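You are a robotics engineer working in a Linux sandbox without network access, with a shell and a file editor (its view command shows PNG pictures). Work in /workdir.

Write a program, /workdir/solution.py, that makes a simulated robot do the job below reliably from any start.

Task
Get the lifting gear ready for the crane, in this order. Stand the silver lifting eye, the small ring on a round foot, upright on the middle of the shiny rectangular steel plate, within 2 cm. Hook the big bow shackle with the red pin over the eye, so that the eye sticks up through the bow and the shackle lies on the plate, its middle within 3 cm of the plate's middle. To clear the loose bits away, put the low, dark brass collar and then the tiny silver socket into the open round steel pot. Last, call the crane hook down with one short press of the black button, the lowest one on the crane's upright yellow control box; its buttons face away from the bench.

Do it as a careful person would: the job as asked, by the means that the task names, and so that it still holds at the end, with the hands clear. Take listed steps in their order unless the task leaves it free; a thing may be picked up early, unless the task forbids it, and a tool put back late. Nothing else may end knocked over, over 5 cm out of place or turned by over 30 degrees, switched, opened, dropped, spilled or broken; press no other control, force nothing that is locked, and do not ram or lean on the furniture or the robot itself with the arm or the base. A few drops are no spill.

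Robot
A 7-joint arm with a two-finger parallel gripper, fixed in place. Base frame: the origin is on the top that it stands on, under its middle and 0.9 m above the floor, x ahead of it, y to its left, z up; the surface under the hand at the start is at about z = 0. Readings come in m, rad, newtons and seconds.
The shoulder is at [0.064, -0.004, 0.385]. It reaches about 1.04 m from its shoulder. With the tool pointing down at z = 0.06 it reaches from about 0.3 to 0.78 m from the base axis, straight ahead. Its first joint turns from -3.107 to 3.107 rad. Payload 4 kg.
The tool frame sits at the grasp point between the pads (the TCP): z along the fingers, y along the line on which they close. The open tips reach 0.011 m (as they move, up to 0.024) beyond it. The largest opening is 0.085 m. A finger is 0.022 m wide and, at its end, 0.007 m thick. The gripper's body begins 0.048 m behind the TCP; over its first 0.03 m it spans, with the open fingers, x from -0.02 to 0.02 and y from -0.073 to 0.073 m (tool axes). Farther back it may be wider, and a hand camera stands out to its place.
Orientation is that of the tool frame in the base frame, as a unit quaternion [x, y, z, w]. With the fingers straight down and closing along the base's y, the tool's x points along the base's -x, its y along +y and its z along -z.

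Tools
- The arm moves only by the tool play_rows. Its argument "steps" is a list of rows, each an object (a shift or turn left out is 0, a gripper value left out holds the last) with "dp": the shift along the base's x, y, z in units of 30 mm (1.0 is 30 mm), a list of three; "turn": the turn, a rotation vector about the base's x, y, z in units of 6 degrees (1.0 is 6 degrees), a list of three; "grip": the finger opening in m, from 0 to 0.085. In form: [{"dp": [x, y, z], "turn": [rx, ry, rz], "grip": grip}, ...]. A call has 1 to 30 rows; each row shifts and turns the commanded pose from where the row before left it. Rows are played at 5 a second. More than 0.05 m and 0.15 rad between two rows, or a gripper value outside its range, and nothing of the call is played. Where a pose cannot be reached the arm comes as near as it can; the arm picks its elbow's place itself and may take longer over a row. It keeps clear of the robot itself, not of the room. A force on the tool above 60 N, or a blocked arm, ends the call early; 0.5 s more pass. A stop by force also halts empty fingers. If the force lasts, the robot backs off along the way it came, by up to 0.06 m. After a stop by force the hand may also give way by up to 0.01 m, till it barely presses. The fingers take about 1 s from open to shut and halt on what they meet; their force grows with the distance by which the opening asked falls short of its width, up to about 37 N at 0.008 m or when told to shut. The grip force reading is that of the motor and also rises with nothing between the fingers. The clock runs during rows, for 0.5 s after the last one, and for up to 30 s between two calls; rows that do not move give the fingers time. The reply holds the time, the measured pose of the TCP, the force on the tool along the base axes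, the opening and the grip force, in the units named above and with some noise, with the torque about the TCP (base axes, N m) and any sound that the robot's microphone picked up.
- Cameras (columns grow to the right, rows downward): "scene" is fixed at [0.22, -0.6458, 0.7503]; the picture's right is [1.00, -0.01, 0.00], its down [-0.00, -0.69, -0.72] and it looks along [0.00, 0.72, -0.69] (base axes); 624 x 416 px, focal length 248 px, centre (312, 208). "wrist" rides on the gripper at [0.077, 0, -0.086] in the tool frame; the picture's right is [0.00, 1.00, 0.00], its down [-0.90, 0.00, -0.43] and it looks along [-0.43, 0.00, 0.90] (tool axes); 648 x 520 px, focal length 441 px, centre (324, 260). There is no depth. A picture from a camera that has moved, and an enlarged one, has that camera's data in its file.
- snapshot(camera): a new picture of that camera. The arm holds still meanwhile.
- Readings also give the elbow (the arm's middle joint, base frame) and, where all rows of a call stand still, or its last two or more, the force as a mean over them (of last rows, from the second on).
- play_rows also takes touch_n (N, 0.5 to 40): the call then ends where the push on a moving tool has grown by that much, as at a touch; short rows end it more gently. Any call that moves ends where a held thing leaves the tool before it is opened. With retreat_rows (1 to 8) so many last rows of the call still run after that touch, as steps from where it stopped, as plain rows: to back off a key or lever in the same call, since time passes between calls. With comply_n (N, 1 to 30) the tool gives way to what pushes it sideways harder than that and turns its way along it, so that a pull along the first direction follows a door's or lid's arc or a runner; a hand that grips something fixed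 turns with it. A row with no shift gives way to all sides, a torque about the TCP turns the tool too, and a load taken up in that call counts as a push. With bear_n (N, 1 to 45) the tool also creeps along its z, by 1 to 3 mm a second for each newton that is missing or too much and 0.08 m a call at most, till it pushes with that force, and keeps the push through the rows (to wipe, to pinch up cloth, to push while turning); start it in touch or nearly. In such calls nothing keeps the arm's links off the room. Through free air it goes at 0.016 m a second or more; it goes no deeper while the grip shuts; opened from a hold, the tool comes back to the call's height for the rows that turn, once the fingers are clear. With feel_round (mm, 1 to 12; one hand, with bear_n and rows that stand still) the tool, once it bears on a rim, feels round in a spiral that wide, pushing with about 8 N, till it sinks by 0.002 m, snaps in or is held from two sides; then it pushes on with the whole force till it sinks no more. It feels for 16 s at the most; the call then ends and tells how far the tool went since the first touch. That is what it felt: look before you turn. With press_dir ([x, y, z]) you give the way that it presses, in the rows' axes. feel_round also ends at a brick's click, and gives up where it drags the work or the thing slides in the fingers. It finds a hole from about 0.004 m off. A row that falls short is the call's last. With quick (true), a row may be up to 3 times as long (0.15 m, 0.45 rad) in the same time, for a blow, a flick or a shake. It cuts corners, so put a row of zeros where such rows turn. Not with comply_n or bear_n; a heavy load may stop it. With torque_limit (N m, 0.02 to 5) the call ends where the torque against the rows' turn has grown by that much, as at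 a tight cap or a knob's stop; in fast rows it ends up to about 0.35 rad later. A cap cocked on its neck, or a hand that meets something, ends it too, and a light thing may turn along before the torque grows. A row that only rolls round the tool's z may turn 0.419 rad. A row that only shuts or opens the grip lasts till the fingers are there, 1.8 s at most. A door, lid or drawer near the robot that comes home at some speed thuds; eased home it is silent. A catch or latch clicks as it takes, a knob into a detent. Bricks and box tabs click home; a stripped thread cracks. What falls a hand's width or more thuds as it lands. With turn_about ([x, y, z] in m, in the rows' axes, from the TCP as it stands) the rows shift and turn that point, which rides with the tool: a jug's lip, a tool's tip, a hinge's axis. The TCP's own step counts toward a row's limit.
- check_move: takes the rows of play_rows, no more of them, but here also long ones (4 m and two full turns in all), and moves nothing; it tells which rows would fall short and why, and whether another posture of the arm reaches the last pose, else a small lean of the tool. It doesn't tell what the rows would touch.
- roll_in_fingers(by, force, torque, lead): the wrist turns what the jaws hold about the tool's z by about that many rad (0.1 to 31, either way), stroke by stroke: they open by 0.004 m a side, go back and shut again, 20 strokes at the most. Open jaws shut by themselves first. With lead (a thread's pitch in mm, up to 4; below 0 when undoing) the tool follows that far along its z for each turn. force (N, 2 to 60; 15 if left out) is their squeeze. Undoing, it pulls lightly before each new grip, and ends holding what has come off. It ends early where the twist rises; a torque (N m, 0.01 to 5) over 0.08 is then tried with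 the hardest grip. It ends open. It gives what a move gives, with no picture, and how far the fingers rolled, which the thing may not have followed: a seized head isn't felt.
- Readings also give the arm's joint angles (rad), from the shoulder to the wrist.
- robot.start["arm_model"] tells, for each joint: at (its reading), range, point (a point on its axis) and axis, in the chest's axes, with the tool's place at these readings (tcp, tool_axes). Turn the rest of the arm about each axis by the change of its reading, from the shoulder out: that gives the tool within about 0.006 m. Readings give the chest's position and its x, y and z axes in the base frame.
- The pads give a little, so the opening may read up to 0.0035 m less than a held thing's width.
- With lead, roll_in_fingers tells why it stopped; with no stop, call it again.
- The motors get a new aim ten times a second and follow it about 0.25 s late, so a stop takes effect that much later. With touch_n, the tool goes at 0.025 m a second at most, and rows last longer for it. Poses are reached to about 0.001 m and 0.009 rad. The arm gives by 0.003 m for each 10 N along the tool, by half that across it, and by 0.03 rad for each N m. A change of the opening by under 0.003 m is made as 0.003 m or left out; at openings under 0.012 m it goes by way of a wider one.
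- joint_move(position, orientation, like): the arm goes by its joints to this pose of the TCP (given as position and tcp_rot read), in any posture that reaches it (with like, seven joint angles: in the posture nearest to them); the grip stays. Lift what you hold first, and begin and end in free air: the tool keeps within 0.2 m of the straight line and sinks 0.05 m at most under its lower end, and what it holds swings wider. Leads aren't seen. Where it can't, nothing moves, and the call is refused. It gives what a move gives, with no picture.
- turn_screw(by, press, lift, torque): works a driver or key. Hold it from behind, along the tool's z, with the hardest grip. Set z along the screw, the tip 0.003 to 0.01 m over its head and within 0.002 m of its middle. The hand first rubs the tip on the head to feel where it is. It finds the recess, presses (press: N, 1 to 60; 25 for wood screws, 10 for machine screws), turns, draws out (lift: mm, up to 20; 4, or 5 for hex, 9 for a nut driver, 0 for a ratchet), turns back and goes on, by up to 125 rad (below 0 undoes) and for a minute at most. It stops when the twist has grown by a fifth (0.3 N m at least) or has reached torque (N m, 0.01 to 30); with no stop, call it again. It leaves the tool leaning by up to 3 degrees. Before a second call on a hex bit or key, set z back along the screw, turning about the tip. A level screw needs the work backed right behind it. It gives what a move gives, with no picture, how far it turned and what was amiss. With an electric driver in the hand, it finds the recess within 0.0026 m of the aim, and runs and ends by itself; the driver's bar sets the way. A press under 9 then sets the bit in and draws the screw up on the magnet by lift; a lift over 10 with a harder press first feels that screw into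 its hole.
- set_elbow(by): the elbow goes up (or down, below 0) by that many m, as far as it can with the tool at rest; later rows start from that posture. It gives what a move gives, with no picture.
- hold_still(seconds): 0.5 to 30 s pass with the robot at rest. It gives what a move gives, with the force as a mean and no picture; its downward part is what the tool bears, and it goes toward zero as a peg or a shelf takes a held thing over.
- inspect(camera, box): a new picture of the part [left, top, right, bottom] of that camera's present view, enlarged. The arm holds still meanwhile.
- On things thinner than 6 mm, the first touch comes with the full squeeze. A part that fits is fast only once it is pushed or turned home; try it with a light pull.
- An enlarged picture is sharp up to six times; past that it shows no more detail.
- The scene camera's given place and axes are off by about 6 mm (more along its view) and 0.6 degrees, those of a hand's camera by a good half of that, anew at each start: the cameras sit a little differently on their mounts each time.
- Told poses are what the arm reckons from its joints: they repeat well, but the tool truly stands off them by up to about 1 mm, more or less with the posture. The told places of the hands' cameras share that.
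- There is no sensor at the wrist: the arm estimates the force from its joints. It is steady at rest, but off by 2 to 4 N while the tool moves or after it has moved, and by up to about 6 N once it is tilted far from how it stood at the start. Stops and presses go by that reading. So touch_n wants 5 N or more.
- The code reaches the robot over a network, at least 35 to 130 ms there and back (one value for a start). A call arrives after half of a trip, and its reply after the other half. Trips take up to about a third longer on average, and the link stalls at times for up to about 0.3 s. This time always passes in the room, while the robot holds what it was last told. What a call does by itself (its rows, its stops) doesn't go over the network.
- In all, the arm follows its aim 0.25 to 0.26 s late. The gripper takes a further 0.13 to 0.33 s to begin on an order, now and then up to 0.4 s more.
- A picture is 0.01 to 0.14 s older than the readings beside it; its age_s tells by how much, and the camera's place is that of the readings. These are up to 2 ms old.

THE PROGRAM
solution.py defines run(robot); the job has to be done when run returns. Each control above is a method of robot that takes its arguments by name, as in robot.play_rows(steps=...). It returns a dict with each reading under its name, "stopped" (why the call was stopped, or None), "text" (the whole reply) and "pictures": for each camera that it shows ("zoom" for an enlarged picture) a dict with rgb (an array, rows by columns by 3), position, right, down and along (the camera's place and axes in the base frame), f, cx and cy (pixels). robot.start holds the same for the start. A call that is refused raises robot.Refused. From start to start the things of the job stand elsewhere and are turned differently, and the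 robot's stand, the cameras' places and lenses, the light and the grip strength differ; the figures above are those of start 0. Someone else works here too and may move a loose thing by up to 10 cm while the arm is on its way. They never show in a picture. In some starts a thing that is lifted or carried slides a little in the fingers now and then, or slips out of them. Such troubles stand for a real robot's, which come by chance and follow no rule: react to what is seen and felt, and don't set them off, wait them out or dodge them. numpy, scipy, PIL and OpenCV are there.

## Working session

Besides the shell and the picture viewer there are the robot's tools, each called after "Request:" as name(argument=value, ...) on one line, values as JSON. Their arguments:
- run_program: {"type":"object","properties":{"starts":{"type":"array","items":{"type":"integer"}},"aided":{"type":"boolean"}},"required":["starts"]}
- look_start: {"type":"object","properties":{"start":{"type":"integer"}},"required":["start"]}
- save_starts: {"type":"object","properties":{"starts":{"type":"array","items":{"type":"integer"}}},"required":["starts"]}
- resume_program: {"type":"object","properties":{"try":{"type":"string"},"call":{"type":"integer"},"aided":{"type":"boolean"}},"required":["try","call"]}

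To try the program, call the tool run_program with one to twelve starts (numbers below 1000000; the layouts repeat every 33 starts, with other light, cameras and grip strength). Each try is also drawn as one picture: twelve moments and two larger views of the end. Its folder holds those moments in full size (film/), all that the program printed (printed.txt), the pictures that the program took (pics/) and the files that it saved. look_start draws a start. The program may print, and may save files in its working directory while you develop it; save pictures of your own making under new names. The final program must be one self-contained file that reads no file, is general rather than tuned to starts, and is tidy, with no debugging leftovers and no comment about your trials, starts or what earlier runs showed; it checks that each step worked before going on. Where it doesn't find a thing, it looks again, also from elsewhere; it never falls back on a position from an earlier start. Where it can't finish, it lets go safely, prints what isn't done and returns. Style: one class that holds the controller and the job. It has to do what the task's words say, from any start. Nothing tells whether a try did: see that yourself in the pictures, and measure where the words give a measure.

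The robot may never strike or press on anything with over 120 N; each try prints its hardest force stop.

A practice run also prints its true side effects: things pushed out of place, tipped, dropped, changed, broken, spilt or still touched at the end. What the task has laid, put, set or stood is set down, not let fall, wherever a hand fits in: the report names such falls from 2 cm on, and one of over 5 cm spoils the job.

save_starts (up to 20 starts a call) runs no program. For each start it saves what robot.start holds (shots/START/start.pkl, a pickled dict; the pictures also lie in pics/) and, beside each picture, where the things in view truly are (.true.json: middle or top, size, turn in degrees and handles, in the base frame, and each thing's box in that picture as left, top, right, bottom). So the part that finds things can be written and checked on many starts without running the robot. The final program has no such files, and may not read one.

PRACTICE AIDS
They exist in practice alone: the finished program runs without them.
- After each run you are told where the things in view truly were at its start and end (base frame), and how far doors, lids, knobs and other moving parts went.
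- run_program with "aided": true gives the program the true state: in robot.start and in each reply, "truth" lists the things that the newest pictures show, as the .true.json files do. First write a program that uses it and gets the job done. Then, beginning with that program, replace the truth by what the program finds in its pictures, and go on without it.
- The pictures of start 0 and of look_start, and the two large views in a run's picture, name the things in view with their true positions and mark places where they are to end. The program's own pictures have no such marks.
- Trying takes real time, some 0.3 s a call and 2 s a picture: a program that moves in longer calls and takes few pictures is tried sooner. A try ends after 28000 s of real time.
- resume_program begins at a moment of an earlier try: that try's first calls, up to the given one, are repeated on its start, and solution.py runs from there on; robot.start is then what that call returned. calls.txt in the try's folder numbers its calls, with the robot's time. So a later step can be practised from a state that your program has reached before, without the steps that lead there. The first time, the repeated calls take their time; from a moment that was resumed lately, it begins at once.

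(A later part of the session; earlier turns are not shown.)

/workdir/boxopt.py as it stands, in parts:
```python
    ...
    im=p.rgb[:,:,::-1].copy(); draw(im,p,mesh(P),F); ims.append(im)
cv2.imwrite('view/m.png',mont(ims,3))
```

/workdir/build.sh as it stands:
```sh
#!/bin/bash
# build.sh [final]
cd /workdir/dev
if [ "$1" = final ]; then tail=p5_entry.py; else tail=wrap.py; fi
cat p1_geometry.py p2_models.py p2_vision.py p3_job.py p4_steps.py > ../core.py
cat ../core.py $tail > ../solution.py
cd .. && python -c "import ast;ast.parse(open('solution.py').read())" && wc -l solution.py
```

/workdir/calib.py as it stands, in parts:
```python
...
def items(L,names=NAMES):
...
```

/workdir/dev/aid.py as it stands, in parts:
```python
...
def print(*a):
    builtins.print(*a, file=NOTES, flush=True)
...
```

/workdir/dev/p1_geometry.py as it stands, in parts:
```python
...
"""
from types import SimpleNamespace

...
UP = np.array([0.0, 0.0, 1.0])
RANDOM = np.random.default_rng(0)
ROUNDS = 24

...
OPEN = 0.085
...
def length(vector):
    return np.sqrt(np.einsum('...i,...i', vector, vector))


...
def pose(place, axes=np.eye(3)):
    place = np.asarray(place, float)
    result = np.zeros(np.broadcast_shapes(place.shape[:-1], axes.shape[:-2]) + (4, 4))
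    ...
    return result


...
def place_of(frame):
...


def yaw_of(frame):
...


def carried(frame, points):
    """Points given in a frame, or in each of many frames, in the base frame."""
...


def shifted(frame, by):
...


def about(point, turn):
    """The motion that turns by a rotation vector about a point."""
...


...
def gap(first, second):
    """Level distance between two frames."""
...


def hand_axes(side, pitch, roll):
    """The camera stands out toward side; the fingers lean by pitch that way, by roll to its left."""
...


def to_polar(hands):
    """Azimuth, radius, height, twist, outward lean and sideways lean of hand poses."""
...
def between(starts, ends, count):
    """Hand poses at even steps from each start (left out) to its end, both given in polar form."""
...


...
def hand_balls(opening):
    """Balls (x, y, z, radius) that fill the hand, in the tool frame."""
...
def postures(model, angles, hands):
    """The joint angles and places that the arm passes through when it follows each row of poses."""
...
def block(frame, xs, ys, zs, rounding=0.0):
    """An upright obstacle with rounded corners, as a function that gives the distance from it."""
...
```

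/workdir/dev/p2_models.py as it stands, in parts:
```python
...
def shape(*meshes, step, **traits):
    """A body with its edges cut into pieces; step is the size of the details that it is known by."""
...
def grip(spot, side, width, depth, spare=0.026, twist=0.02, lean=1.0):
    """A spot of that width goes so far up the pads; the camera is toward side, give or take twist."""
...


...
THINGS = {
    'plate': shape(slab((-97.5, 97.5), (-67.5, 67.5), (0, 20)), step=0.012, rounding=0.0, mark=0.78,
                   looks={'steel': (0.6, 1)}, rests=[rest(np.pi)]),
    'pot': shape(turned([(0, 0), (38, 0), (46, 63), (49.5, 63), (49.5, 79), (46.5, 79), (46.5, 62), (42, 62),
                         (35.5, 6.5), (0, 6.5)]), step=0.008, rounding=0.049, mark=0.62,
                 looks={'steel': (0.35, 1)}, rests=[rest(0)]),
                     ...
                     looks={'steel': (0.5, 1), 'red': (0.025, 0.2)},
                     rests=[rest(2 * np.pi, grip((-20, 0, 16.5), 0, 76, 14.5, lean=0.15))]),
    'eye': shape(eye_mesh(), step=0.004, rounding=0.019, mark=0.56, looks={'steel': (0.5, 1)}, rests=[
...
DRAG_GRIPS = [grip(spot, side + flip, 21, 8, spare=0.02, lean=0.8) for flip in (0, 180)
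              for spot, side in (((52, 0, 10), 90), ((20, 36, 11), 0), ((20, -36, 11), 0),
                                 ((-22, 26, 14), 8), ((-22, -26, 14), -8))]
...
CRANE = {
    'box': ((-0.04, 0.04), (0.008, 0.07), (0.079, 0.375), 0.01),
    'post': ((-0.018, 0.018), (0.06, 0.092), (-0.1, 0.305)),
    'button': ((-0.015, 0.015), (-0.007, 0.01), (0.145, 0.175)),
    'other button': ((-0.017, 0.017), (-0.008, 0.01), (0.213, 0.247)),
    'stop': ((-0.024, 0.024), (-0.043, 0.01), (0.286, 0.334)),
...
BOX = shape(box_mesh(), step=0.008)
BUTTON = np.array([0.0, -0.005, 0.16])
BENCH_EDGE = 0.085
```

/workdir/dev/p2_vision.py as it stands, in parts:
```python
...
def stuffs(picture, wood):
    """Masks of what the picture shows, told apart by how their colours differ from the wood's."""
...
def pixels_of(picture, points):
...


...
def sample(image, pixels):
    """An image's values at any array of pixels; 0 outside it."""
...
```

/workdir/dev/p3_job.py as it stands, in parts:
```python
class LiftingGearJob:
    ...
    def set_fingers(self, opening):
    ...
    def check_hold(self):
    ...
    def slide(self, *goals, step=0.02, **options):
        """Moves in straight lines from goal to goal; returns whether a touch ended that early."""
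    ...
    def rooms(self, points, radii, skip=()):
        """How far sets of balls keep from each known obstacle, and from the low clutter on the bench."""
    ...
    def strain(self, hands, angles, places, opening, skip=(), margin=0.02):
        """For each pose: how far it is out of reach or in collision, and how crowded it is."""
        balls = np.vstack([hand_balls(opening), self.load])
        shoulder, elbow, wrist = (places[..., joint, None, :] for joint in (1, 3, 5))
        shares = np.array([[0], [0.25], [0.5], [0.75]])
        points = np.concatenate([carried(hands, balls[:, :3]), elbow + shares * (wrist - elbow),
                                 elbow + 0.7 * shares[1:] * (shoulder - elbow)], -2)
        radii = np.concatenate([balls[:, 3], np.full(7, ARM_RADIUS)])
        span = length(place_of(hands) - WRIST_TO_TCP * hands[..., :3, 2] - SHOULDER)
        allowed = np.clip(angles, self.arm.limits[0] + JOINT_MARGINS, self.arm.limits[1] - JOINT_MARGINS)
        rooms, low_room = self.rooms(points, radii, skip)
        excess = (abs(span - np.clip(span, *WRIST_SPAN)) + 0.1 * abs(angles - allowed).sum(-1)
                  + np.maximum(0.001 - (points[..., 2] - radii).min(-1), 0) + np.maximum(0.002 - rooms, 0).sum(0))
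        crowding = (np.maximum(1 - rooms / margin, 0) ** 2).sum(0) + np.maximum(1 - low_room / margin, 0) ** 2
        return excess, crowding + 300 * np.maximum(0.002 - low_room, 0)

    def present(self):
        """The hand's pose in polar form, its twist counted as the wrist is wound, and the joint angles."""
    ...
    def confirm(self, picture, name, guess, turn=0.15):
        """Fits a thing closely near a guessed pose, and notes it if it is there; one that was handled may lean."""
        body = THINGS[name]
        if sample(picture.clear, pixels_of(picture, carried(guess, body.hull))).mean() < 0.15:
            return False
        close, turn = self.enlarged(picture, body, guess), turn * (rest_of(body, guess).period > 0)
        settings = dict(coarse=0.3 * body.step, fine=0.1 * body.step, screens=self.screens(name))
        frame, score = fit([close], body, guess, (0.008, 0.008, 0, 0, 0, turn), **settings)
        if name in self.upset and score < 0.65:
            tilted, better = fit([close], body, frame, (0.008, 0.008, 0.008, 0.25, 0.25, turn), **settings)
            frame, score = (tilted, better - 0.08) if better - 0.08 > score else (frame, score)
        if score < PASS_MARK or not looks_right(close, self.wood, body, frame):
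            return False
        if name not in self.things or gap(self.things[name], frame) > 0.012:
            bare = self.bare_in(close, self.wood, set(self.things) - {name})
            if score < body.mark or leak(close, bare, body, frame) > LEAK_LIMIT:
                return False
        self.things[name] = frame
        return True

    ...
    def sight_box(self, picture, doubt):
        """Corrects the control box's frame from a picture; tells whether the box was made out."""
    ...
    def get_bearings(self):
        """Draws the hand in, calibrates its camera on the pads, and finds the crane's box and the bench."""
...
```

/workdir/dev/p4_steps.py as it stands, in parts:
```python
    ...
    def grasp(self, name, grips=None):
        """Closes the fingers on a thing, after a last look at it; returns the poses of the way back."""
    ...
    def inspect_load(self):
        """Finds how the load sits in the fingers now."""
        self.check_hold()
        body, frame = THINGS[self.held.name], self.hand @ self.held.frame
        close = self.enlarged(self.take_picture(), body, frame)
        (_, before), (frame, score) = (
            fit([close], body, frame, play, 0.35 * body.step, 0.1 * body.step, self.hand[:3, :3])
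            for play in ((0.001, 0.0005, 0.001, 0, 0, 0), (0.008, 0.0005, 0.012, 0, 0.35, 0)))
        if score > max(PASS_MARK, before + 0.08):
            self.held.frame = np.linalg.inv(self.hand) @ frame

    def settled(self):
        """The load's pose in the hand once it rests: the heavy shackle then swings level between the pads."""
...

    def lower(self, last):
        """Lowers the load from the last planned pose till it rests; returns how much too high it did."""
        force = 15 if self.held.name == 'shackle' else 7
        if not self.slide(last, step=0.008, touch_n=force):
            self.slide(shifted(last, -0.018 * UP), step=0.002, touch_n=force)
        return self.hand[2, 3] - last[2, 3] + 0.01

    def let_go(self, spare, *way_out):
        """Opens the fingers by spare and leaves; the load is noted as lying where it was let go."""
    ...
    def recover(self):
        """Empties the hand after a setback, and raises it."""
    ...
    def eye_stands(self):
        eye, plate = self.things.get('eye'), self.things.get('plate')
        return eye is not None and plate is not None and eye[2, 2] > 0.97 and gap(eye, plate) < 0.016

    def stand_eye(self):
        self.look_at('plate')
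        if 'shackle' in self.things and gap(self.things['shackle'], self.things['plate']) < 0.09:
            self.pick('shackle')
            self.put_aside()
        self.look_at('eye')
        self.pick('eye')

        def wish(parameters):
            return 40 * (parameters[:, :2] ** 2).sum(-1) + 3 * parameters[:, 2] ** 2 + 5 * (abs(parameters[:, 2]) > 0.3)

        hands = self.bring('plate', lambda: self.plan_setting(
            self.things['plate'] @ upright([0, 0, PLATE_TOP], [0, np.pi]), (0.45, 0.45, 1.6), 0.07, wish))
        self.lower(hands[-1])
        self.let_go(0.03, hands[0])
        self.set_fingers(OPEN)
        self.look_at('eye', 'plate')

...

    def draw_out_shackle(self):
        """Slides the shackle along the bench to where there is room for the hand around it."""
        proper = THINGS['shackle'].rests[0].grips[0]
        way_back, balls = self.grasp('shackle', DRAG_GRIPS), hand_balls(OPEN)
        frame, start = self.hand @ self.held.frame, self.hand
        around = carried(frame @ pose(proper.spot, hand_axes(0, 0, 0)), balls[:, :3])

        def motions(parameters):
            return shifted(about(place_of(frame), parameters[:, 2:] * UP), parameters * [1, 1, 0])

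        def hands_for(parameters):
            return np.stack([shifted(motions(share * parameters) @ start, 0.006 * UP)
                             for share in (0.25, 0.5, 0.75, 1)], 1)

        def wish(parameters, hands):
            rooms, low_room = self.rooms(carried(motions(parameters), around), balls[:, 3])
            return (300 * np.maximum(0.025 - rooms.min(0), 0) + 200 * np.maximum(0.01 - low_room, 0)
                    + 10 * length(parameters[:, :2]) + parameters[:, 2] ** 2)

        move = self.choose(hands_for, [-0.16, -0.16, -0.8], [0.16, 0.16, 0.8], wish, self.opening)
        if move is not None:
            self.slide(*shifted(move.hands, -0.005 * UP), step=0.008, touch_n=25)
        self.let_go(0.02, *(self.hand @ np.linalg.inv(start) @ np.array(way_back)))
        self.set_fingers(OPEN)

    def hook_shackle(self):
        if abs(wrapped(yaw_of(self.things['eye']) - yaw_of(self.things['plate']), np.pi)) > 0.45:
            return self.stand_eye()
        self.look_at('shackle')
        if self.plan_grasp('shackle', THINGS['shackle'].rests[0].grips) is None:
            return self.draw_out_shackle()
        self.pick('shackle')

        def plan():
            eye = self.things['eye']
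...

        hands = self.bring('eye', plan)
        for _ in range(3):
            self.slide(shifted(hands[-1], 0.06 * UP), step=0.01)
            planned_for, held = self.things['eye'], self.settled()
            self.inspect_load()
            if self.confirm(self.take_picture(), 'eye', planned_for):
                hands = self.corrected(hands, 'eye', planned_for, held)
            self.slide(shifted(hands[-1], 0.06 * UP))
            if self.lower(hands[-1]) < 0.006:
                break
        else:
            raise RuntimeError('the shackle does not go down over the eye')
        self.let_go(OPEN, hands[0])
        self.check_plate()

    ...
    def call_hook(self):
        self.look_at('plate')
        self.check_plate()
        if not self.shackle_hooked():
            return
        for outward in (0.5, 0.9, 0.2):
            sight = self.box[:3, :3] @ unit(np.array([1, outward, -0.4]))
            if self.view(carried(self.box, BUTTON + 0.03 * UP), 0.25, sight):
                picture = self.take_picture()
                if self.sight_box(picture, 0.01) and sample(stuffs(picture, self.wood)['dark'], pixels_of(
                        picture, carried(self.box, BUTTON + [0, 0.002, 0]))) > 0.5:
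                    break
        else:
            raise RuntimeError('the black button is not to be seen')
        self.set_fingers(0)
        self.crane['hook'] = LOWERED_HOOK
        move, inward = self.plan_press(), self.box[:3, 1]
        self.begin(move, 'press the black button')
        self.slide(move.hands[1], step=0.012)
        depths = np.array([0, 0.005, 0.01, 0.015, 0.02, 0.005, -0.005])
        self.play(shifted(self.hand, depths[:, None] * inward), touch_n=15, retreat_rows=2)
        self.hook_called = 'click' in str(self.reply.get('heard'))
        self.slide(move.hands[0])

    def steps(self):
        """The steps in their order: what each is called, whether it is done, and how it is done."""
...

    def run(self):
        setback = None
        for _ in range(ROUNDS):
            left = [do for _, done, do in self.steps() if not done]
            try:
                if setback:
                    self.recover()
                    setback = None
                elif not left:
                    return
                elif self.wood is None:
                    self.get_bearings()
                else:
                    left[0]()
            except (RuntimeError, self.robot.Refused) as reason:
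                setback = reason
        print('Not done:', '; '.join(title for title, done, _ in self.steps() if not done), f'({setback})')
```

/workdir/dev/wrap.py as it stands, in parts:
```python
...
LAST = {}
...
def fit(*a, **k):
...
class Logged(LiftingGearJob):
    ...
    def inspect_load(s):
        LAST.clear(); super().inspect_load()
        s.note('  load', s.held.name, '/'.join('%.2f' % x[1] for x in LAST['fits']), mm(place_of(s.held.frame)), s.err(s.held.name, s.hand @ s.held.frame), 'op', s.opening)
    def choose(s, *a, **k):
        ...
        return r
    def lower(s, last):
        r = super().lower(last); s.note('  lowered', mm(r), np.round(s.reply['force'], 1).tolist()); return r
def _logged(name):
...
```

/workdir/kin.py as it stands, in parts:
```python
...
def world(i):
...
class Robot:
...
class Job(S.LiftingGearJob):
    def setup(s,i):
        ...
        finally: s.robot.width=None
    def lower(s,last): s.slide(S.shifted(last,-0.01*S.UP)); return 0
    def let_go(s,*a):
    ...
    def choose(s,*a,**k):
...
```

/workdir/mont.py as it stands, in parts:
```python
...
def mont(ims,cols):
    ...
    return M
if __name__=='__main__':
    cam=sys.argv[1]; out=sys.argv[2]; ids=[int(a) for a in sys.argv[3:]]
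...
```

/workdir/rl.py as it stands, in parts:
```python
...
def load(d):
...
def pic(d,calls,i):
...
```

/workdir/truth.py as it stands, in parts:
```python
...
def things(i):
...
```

View /workdir/start0/pics/000_scene.png

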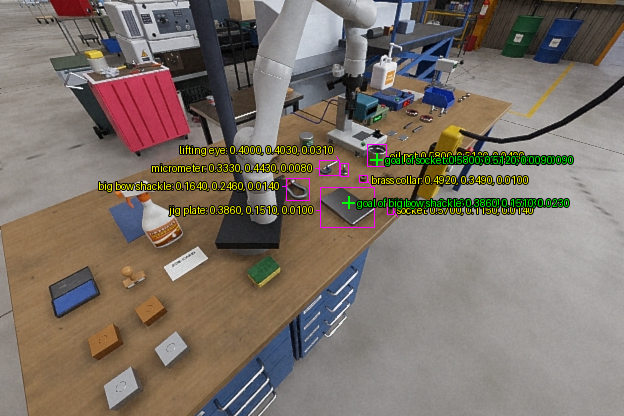

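```bash
cd /workdir && export OMP_NUM_THREADS=1 OPENBLAS_NUM_THREADS=1 && cat > /tmp/btn.py <<'E'
import sys; sys.path.insert(0,'/workdir')
from rl import *
for s in (1,2,3,7,10):
    d,c=load(f'016_start{s}' if s!=1 else 'runs/016_start1')
    L=[l for l in open(d+'/notes.txt') if ' box wrist' in l]
    for l in L[1:4]:
        i=int(l.split()[0])
        while c[i][0]!='snapshot': i-=1
        p=pic(d,c,i); box=c[min(i+2,len(c)-1)][3]['box']; wood=c[i][3]['wood']
        print(s,i,l.split('box wrist')[1].strip(),np.round(S.sample(p.colours,S.pixels_of(p,S.carried(box,[[0,-0.005,0.16],[0,-0.005,0.23],[0,0.01,0.12]])))-wood,2).tolist())
E
python /tmp/btn.py; grep -h "load shackle" runs/016*/notes.txt | cut -c1-120
```

```text
1 170 True 0.83 [559, -493, 0] -0.5 err [1, 1, 0] [[-0.47999998927116394, -0.05000000074505806, -0.7699999809265137], [-0.5099999904632568, -0.05000000074505806, 0.550000011920929], [0.8999999761581421, 0.5, -0.019999999552965164]]
1 172 True 0.75 [559, -492, 0] 0.1 err [1, 2, 0] [[-0.46000000834465027, -0.05000000074505806, -0.8299999833106995], [-0.5, -0.05000000074505806, 0.6200000047683716], [1.100000023841858, 0.6000000238418579, -0.019999999552965164]]
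1 174 True 0.75 [559, -494, 0] -0.6 err [1, 0, 0] [[-0.4399999976158142, -0.05999999865889549, -0.3799999952316284], [-0.5099999904632568, -0.05000000074505806, 0.6600000262260437], [0.5899999737739563, 0.36000001430511475, 0.1899999976158142]]
2 232 True 0.80 [560, -443, 0] -0.5 err [2, 1, 0] [[-0.4699999988079071, -0.05000000074505806, -0.75], [-0.47999998927116394, -0.029999999329447746, 0.5799999833106995], [0.8500000238418579, 0.4699999988079071, -0.029999999329447746]]
2 234 True 0.75 [560, -442, 0] 0.0 err [2, 2, 0] [[-0.49000000953674316, -0.05000000074505806, -0.8399999737739563], [-0.47999998927116394, -0.03999999910593033, 0.6000000238418579], [1.0399999618530273, 0.550000011920929, -0.07999999821186066]]
2 236 True 0.72 [560, -444, 0] 0.3 err [2, 0, 0] [[-0.44999998807907104, -0.05000000074505806, -0.4099999964237213], [-0.47999998927116394, -0.03999999910593033, 0.5699999928474426], [0.49000000953674316, 0.30000001192092896, 0.09000000357627869]]
3 181 True 0.81 [559, -494, 0] -0.3 err [1, 0, 0] [[-0.47999998927116394, -0.05000000074505806, -0.7300000190734863], [-0.5099999904632568, -0.03999999910593033, 0.4699999988079071], [0.7799999713897705, 0.44999998807907104, -0.05999999865889549]]
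3 183 True 0.81 [559, -494, 0] -0.2 err [1, 0, 0] [[-0.5, -0.05999999865889549, -0.8700000047683716], [-0.5099999904632568, -0.05000000074505806, 0.5], [0.9700000286102295, 0.5299999713897705, -0.10999999940395355]]
3 185 True 0.74 [559, -494, 0] 0.3 err [1, 0, 0] [[-0.46000000834465027, -0.05999999865889549, -0.3700000047683716], [-0.5400000214576721, -0.029999999329447746, 0.5199999809265137], [0.46000000834465027, 0.3100000023841858, 0.11999999731779099]]
7 236 True 0.77 [745, 119, 0] 44.8 err [3, 1, 0] [[-0.4699999988079071, -0.05000000074505806, -0.6299999952316284], [-0.5199999809265137, -0.03999999910593033, 0.6600000262260437], [0.8999999761581421, 0.5, 0.05000000074505806]]
7 238 True 0.79 [744, 119, 0] 45.0 err [3, 1, 0] [[-0.5, -0.05000000074505806, -0.7699999809265137], [-0.5199999809265137, -0.029999999329447746, 0.6800000071525574], [1.0299999713897705, 0.5600000023841858, 0.019999999552965164]]
7 240 True 0.75 [744, 117, 0] 44.7 err [1, 0, 0] [[-0.46000000834465027, -0.05000000074505806, -0.27000001072883606], [-0.5099999904632568, -0.03999999910593033, 0.699999988079071], [0.5199999809265137, 0.3199999928474426, 0.23999999463558197]]
10 169 True 0.77 [189, -533, 0] -45.0 err [3, 0, 0] [[-0.49000000953674316, -0.07999999821186066, -0.7099999785423279], [-0.5199999809265137, -0.05000000074505806, 0.5199999809265137], [0.8199999928474426, 0.46000000834465027, -0.029999999329447746]]
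10 171 True 0.73 [190, -532, 0] -45.2 err [3, 1, 0] [[-0.5, -0.07000000029802322, -0.8199999928474426], [-0.5199999809265137, -0.05000000074505806, 0.5699999928474426], [1.0099999904632568, 0.550000011920929, -0.03999999910593033]]
10 173 True 0.71 [188, -533, 0] -45.2 err [2, -1, 0] [[-0.4699999988079071, -0.05999999865889549, -0.4399999976158142], [-0.5199999809265137, -0.05000000074505806, 0.5], [0.47999998927116394, 0.3100000023841858, 0.09000000357627869]]
 77 t116 c15   load shackle 0.81/0.81 [20, 0, 16] err [0, 1, 0] yaw -0 tilt 1/3 op 0.0764
 79 t121 c15   load shackle 0.79/0.80 [20, 0, 16] err [0, 1, 0] yaw -0 tilt 0/2 op 0.0764
 83 t123 c16   load shackle 0.78/0.79 [20, 0, 16] err [0, 1, 0] yaw 0 tilt 0/2 op 0.0764
 75 t116 c13   load shackle 0.49/0.85 [23, 0, 13] err [1, 0, 1] yaw 0 tilt 10/7 op 0.0759
 77 t120 c14   load shackle 0.82/0.82 [23, 0, 13] err [1, 1, 1] yaw -1 tilt 10/8 op 0.0759
 81 t122 c14   load shackle 0.80/0.80 [23, 0, 13] err [0, 0, 1] yaw 0 tilt 10/7 op 0.0759
134 t168 c24   load shackle 0.30/0.82 [26, 1, 13] err [-1, 1, 2] yaw 0 tilt 17/13 op 0.076
136 t174 c25   load shackle 0.77/0.76 [26, 1, 13] err [0, 1, 2] yaw 0 tilt 17/14 op 0.076
140 t176 c25   load shackle 0.75/0.75 [26, 1, 13] err [0, 1, 2] yaw 0 tilt 17/14 op 0.076
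 88 t131 c18   load shackle 0.73/0.84 [24, 0, 15] err [0, -1, 1] yaw -0 tilt 3/0 op 0.076
 90 t137 c18   load shackle 0.78/0.74 [24, 0, 15] err [-1, 0, 1] yaw -0 tilt 4/0 op 0.076
 94 t138 c19   load shackle 0.79/0.71 [24, 0, 15] err [-1, 0, 1] yaw -1 tilt 3/0 op 0.076
 67 t91 c13   load shackle 0.28/0.82 [26, -1, 12] err [0, 0, 1] yaw 1 tilt 20/17 op 0.0764
 70 t103 c14   load shackle 0.68/0.67 [26, -1, 12] err [0, 1, 2] yaw 0 tilt 20/17 op 0.0764
 78 t112 c17   load shackle 0.69/0.69 [26, -1, 12] err [-1, 2, 2] yaw -0 tilt 20/17 op 0.0764
 84 t118 c17   load shackle 0.20/0.62 [27, 0, 9] err [1, 1, 2] yaw 0 tilt 33/30 op 0.076
 90 t123 c17   load shackle 0.63/0.62 [27, 0, 9] err [2, 1, 1] yaw 0 tilt 33/29 op 0.076
 69 t96 c13   load shackle 0.81/0.82 [19, 0, 17] err [-1, 1, 0] yaw 0 tilt 0/3 op 0.0763
 71 t102 c13   load shackle 0.76/0.78 [19, 0, 17] err [1, 1, 0] yaw 0 tilt 0/2 op 0.0763
 75 t104 c14   load shackle 0.75/0.77 [19, 0, 17] err [0, 1, -1] yaw 0 tilt 0/2 op 0.0763
 98 t130 c15   load shackle 0.56/0.79 [22, 0, 16] err [0, 1, 0] yaw 0 tilt 7/3 op 0.0763
146 t196 c21   load shackle 0.79/0.79 [21, 1, 17] err [0, 2, -1] yaw -0 tilt 1/3 op 0.0759
148 t201 c22   load shackle 0.79/0.79 [21, 1, 17] err [0, 2, -1] yaw 0 tilt 0/3 op 0.0759
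152 t203 c22   load shackle 0.76/0.77 [21, 1, 17] err [0, 1, 0] yaw 0 tilt 0/3 op 0.0759
```

```bash
cd /workdir && python - <<'E'
import re
def sub(f,a,b,n=1):
    s=open(f).read(); assert s.count(a)==n,(f,a,s.count(a)); open(f,'w').write(s.replace(a,b))
M,J,P='dev/p2_models.py','dev/p3_job.py','dev/p4_steps.py'
sub(M,"grip((-20, 0, 16.5), 0, 76, 14.5, lean=0.15)","grip((-26, 0, 16.5), 0, 75, 14.5, lean=0.15)")
sub(M,"BUTTON = np.array([0.0, -0.005, 0.16])","BUTTON, WHITE_BUTTON = np.array([[0.0, -0.005, 0.16], [0.0, -0.005, 0.23]])")
sub(J,"""np.maximum(0.001 - (points[..., 2] - radii).min(-1), 0) + np.maximum(0.002 - rooms, 0).sum(0))""",
"""np.maximum(0.001 - lowest, 0) + np.maximum(0.002 - rooms, 0).sum(0))""")
sub(J,"""        rooms, low_room = self.rooms(points, radii, skip)
        excess""","""        rooms, low_room = self.rooms(points, radii, skip)
        lowest = (points[..., :len(bare_hand), 2] - bare_hand[:, 3]).min(-1)
        excess""")
sub(J,"""        balls = np.vstack([hand_balls(opening), self.load])
        shoulder""","""        bare_hand = hand_balls(opening)
        balls = np.vstack([bare_hand, self.load])
        shoulder""")
sub(J,"""        settings = dict(coarse=0.3 * body.step, fine=0.1 * body.step, screens=self.screens(name))
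        frame, score = fit([close], body, guess, (0.008, 0.008, 0, 0, 0, turn), **settings)
        if name in self.upset and score < 0.65:
            tilted, better = fit([close], body, frame, (0.008, 0.008, 0.008, 0.25, 0.25, turn), **settings)
            frame, score = (tilted, better - 0.08) if better - 0.08 > score else (frame, score)
""","""        plays = [(0.002, 0.002, 0, 0, 0, turn / 4), (0.008, 0.008, 0, 0, 0, turn), (0.008, 0.008, 0.008, 0.25, 0.25, turn)]
        frame, score = guess, 0.0
        for play, handicap in zip(plays, (0, 0.05, 0.08)):
            if not play[2] or (name in self.upset and score < 0.65):
                moved, better = fit([close], body, frame if play[2] else guess, play, 0.3 * body.step, 0.1 * body.step,
                                    screens=self.screens(name))
                if better > score + handicap:
                    frame, score = moved, better
""")
sub(P,"""        \"\"\"Finds how the load sits in the fingers now.\"\"\"
        self.check_hold()
        body, frame = THINGS[self.held.name], self.hand @ self.held.frame
""","""        \"\"\"Checks the hold; the heavy shackle may droop between the pads, so its pose is found anew.\"\"\"
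        self.check_hold()
        if self.held.name != 'shackle':
            return
        body, frame = THINGS['shackle'], self.hand @ self.held.frame
""")
sub(P,"(0.45, 0.45, 1.6), 0.07, wish))","(0.45, 0.45, 1.6), 0.12, wish))")
sub(P,"""        return eye is not None and plate is not None and eye[2, 2] > 0.97 and gap(eye, plate) < 0.016
""","""        if eye is None or plate is None:
            return False
        ringed = 'shackle' in self.things and gap(self.things['shackle'], eye) < 0.03
        return eye[2, 2] > 0.97 and gap(eye, plate) < (0.017 if ringed else 0.012)
""")
sub(P,"""            self.slide(shifted(hands[-1], 0.06 * UP))
            if self.lower(hands[-1]) < 0.006:
                break
""","""            droop = abs(np.arcsin(self.held.frame[2, 0]))
            ahead = (0.005 + 0.02 * droop) * (hands[-1] @ self.settled())[:3, 0]
            self.slide(shifted(hands[-1], ahead + 0.06 * UP))
            if self.lower(shifted(hands[-1], ahead + 0.012 * UP), hands[-1]) < 0.006:
                break
""")
sub(P,"""    def lower(self, last):
        \"\"\"Lowers the load from the last planned pose till it rests; returns how much too high it did.\"\"\"
        force = 15 if self.held.name == 'shackle' else 7
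        if not self.slide(last, step=0.008, touch_n=force):
""","""    def lower(self, *hands):
        \"\"\"Lowers the load through planned poses and on till it rests; returns how much too high it did.\"\"\"
        force, last = 15 if self.held.name == 'shackle' else 7, hands[-1]
        if not self.slide(*hands, step=0.008, touch_n=force):
""")
sub(P,"""                if self.sight_box(picture, 0.01) and sample(stuffs(picture, self.wood)['dark'], pixels_of(
                        picture, carried(self.box, BUTTON + [0, 0.002, 0]))) > 0.5:
                    break
""","""                if self.sight_box(picture, 0.01):
                    keys = pixels_of(picture, carried(self.box, [BUTTON, WHITE_BUTTON]))
                    black, white = sample(picture.colours, keys)[:, 2]
                    if black < white - 0.5:
                        break
""")
sub('dev/wrap.py',"""    def lower(s, last):
        r = super().lower(last);""","""    def lower(s, *last):
        r = super().lower(*last);""")
sub('dev/wrap.py',"""        LAST.clear(); super().inspect_load()
""","""        LAST.clear(); super().inspect_load(); LAST.setdefault('fits', [])
""")
sub('kin.py',"def lower(s,last): s.slide(S.shifted(last,-0.01*S.UP)); return 0","def lower(s,*l): s.slide(S.shifted(l[-1],-0.01*S.UP)); return 0")
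E
./build.sh && export OMP_NUM_THREADS=1 OPENBLAS_NUM_THREADS=1 && (python kin.py 0 4 19 > /tmp/k1.txt & python kin.py 32 14 20 27 > /tmp/k2.txt; wait; cat /tmp/k1.txt /tmp/k2.txt)
```

```text
1514 solution.py
0 cpu 13 t 151 ['no plan_grasp', 'DRAG']
4 cpu 13 t 153 ['no plan_grasp', 'DRAG']
19 cpu 13 t 145 ['no plan_grasp', 'DRAG']
32 cpu 55 t 292 ['no plan_grasp', 'DRAG', 'no plan_grasp', 'DRAG', 'no plan_grasp', 'DRAG', 'no plan_grasp', 'DRAG', 'no plan_grasp', 'DRAG', 'no plan_grasp', 'DRAG']
14 cpu 10 t 142 ['DRAW-IN 0.048 10.91']
20 cpu 10 t 133 ['DRAW-IN 0.006 1.98']
27 cpu 9 t 134 []
```

```bash
cd /workdir && export OMP_NUM_THREADS=1 OPENBLAS_NUM_THREADS=1 && cat > top.py <<'E'
import sys,numpy as np,cv2,core as S,kin as K
from mont import mont
def top(W,box,extra=()):
    im=np.full((500,500,3),255,np.uint8); c=S.place_of(W['shackle'])[:2]
    px=lambda p:np.int32(np.stack([250-(p[...,1]-c[1])*700,250-(p[...,0]-c[0])*700],-1))
    g=np.stack(np.meshgrid(np.arange(500),np.arange(500)),-1); P=np.stack([c[0]+(250-g[...,1])/700,c[1]+(250-g[...,0])/700,np.full(g.shape[:2],0.08)],-1)
    for e in S.STAND: im[S.block(np.eye(4),*e)(P)<0]=(160,160,160)
    for e in S.CRANE.values(): im[S.block(box,*e)(P)<0]=(0,200,255)
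    im[S.carried(np.linalg.inv(box),P)[...,1]<S.BENCH_EDGE]//=2
    for n,f in list(W.items())+list(extra):
        for t in px(S.carried(f,S.THINGS[n].mesh)): cv2.fillConvexPoly(im,t,(200,100,0) if f is W[n] else (0,0,200))
    return im
if __name__=='__main__':
    ims=[]
    for i in map(int,sys.argv[1:]):
        W,b=K.world(i); im=top(W,b); cv2.putText(im,str(i),(5,25),0,0.8,(0,0,0),2); ims.append(im)
    cv2.imwrite('view/m.png',mont(ims,2))
E
python top.py 0 4 19 32
```

```text
(no output)
```

View /workdir/view/m.png

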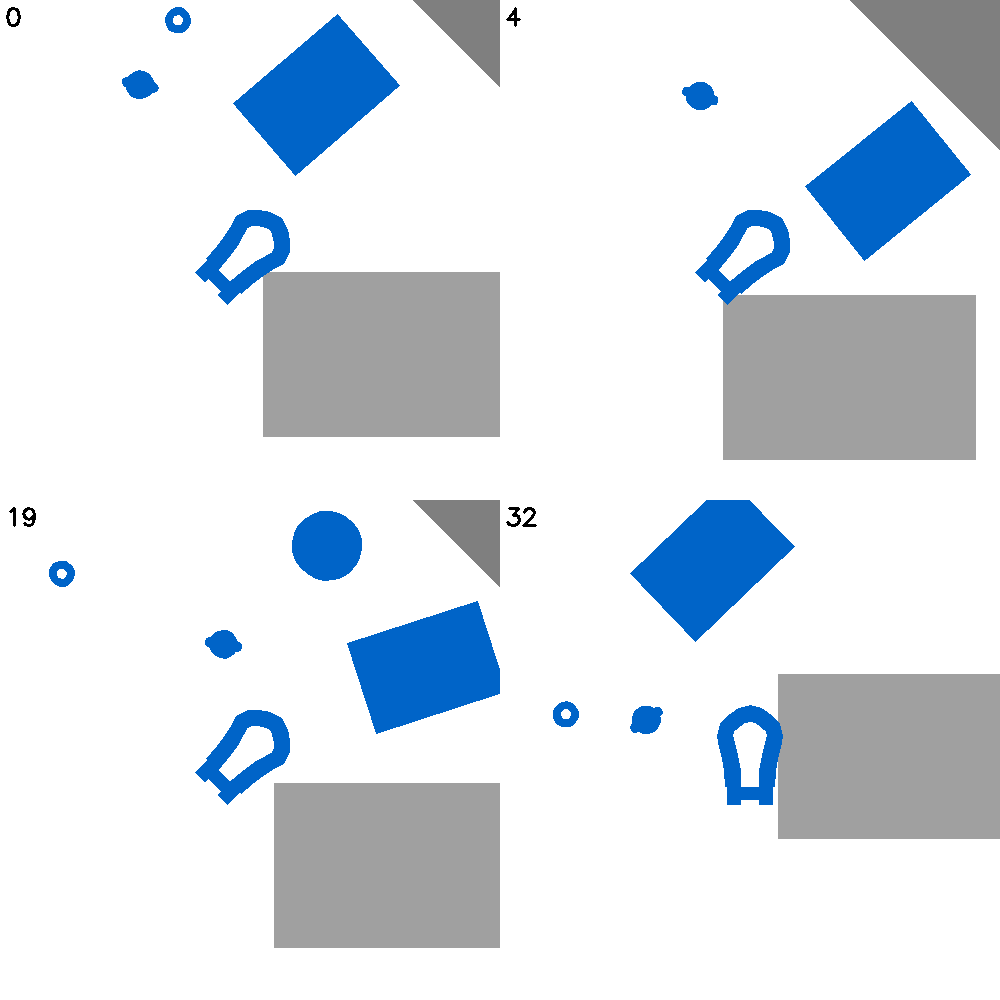

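```bash
cd /workdir && export OMP_NUM_THREADS=1 OPENBLAS_NUM_THREADS=1 && cat > /tmp/d32.py <<'E'
import sys; sys.path.insert(0,'/workdir')
import numpy as np, core as S, kin as K
S.ROUNDS=5
class J(K.Job):
    def draw_out_shackle(s):
        f=s.things['shackle']; print('before',np.round(S.place_of(f),3),np.degrees(S.yaw_of(f)).round())
        hs=np.array([S.shifted(f@S.pose([-0.026,0,0.025],S.hand_axes(0,0,0)),r*S.UP) for r in (0.095,0.05,0)])
        st,an=s.present(); way=np.concatenate([S.between(st,S.to_polar(hs[0]),10),hs])
        a,p=S.postures(s.arm,an[None],way[None]); print(s.strain(hs,a[0,10:],p[0,10:],S.OPEN,['shackle']),a[0,-1].round(2),S.length(S.place_of(hs)+[0,0,S.WRIST_TO_TCP]-S.SHOULDER).round(3))
        super().draw_out_shackle()
        f=s.things['shackle']; print('after',np.round(S.place_of(f),3),np.degrees(S.yaw_of(f)).round())
j=J(K.Robot(32)); j.setup(32); j.run()
E
python /tmp/d32.py
```

```text
before [0.024 0.267 0.   ] 0.0
(array([0.08503929, 0.06682064, 0.0316    ]), array([27.26524023, 14.32669389,  6.15761983])) [ 1.62  0.87 -0.25  2.43 -2.14 -0.15  0.34] [0.278 0.274 0.279]
after [0.024 0.324 0.   ] -8.0
before [0.024 0.324 0.   ] -8.0
(array([0.08793295, 0.07588835, 0.04249205]), array([28.05447242, 22.03755701,  9.14822121])) [ 2.    0.91  0.33  2.26 -1.45  0.26 -0.49] [0.336 0.333 0.337]
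after [0.025 0.324 0.   ] -8.0
before [0.025 0.324 0.   ] -8.0
(array([0.08586146, 0.07312035, 0.03892849]), array([26.96800758, 20.75729343,  8.10213264])) [ 1.98  0.9   0.3   2.26 -1.43  0.23 -0.51] [0.336 0.333 0.337]
after [0.025 0.323 0.   ] -9.0
Not done: hook the shackle over the eye; put the collar into the pot; put the socket into the pot; call the hook down (None)
```

```bash
cd /workdir && python - <<'E'
P='dev/p4_steps.py'
s=open(P).read()
a=s.index("    def draw_out_shackle(self):"); b=s.index("    def hook_shackle(self):")
s=s[:a]+'''    def draw_out_shackle(self):
        """Slides the shackle along the bench to where there is room for the arm and the open hand around it."""
        frame, body, play = self.things['shackle'], THINGS['shackle'], np.array([0.2, 0.2, 0.8])
        proper = frame @ pose(body.rests[0].grips[0].spot + 0.008 * UP, hand_axes(0, 0, 0))

        def motions(parameters):
            return shifted(about(place_of(frame), parameters[:, 2:] * UP), parameters * [1, 1, 0])

        def grasps_for(parameters):
            return np.stack([shifted(motions(parameters) @ proper, rise * UP) for rise in (0.095, 0)], 1)

        def wish(parameters, _):
            rooms, low_room = self.rooms(carried(motions(parameters) @ frame, body.hull), 0, ['shackle'])
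            return (300 * np.maximum(0.015 - np.minimum(rooms.min(0), low_room), 0)
                    + 10 * length(parameters[:, :2]) + parameters[:, 2] ** 2)

        aim = self.choose(grasps_for, -play, play, wish, OPEN, ['shackle'], margin=0.035)
        if aim is None:
            raise RuntimeError('there is no room to take the shackle')
        way_back = np.array(self.grasp('shackle', DRAG_GRIPS))
        start = self.hand

        def hands_for(parameters):
            return np.stack([shifted(motions(share * parameters) @ start, 0.006 * UP)
                             for share in (0.25, 0.5, 0.75, 1)], 1)

        move = self.choose(hands_for, -play, play, lambda parameters, _: length(
            (parameters - aim.parameters) * [100, 100, 10]), self.opening)
        if move is not None:
            self.slide(*shifted(move.hands, -0.005 * UP), step=0.008, touch_n=25)
        self.let_go(0.02, *(self.hand @ np.linalg.inv(start) @ way_back))
        self.set_fingers(OPEN)

'''+s[b:]
open(P,'w').write(s)
E
./build.sh && export OMP_NUM_THREADS=1 OPENBLAS_NUM_THREADS=1 && python /tmp/d32.py; (python kin.py 0 4 19 32 0 4 19 32 > /tmp/k1.txt & python kin.py 32 19 4 0 32 19 4 0 > /tmp/k2.txt; wait; cat /tmp/k1.txt /tmp/k2.txt)
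```

```text
1522 solution.py
before [0.024 0.267 0.   ] 0.0
(array([0.08503929, 0.06682064, 0.0316    ]), array([27.26524023, 14.32669389,  6.15761983])) [ 1.62  0.87 -0.25  2.43 -2.14 -0.15  0.34] [0.278 0.274 0.279]
after [0.171 0.254 0.   ] -2.0
before [0.171 0.254 0.   ] -2.0
(array([0.        , 0.00898032, 0.00980061]), array([0.65574803, 1.81984368, 1.93218538])) [ 0.58  0.92 -0.66  2.42 -1.5  -0.67  0.17] [0.273 0.269 0.274]
after [0.238 0.19  0.   ] -23.0
Not done: put the collar into the pot; put the socket into the pot; call the hook down (None)
0 cpu 13 t 151 ['no plan_grasp', 'DRAG']
4 cpu 13 t 144 ['no plan_grasp', 'DRAG']
19 cpu 12 t 146 ['no plan_grasp', 'DRAG']
32 cpu 16 t 166 ['no plan_grasp', 'DRAG', 'no plan_grasp', 'DRAG']
0 cpu 13 t 146 ['no plan_grasp', 'DRAG']
4 cpu 13 t 160 ['no plan_grasp', 'DRAG']
19 cpu 12 t 149 ['no plan_grasp', 'DRAG']
32 cpu 16 t 155 ['no plan_grasp', 'DRAG', 'no plan_grasp', 'DRAG']
32 cpu 17 t 153 ['no plan_grasp', 'DRAG', 'no plan_grasp', 'DRAG']
19 cpu 12 t 143 ['no plan_grasp', 'DRAG']
4 cpu 13 t 166 ['no plan_grasp', 'DRAG']
0 cpu 13 t 147 ['no plan_grasp', 'DRAG']
32 cpu 17 t 176 ['no plan_grasp', 'DRAG', 'no plan_grasp', 'DRAG']
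19 cpu 12 t 153 ['no plan_grasp', 'DRAG']
4 cpu 12 t 157 ['no plan_grasp', 'DRAG']
0 cpu 13 t 147 ['no plan_grasp', 'DRAG']
```

```bash
cd /workdir && python - <<'E'
P='dev/p4_steps.py'
s=open(P).read()
a=s.index("    def run(self):")
s=s[:a]+'''    def give_up(self, reason):
        """Empties the hand, right below it if there is no other way, and tells what is left to do."""
        with suppress(RuntimeError, self.robot.Refused):
            self.recover()
        with suppress(RuntimeError, self.robot.Refused):
            if self.held:
                over = self.hand
                self.lower(shifted(over, (0.01 - place_of(over @ self.settled())[2]) * UP))
                self.let_go(0.025, over)
        for title, done, _ in self.steps():
            if not done:
                print(f'Not done: {title} ({reason})')

    def run(self):
        setback, reason = False, 'the steps before it did not hold'
        for _ in range(ROUNDS):
            try:
                if setback:
                    self.recover()
                if self.wood is None:
                    self.get_bearings()
                left = [do for _, done, do in self.steps() if not done]
                if not left:
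                    return
                left[0]()
                setback = False
            except (RuntimeError, self.robot.Refused) as error:
                setback, reason = True, error
        self.give_up(reason)
'''
open(P,'w').write(s)
G='dev/p1_geometry.py'
s=open(G).read()
s=s.replace("from types import SimpleNamespace","from contextlib import suppress\nfrom types import SimpleNamespace").replace("ROUNDS = 24","ROUNDS = 20")
open(G,'w').write(s)
E
./build.sh
```

```text
1535 solution.py
```

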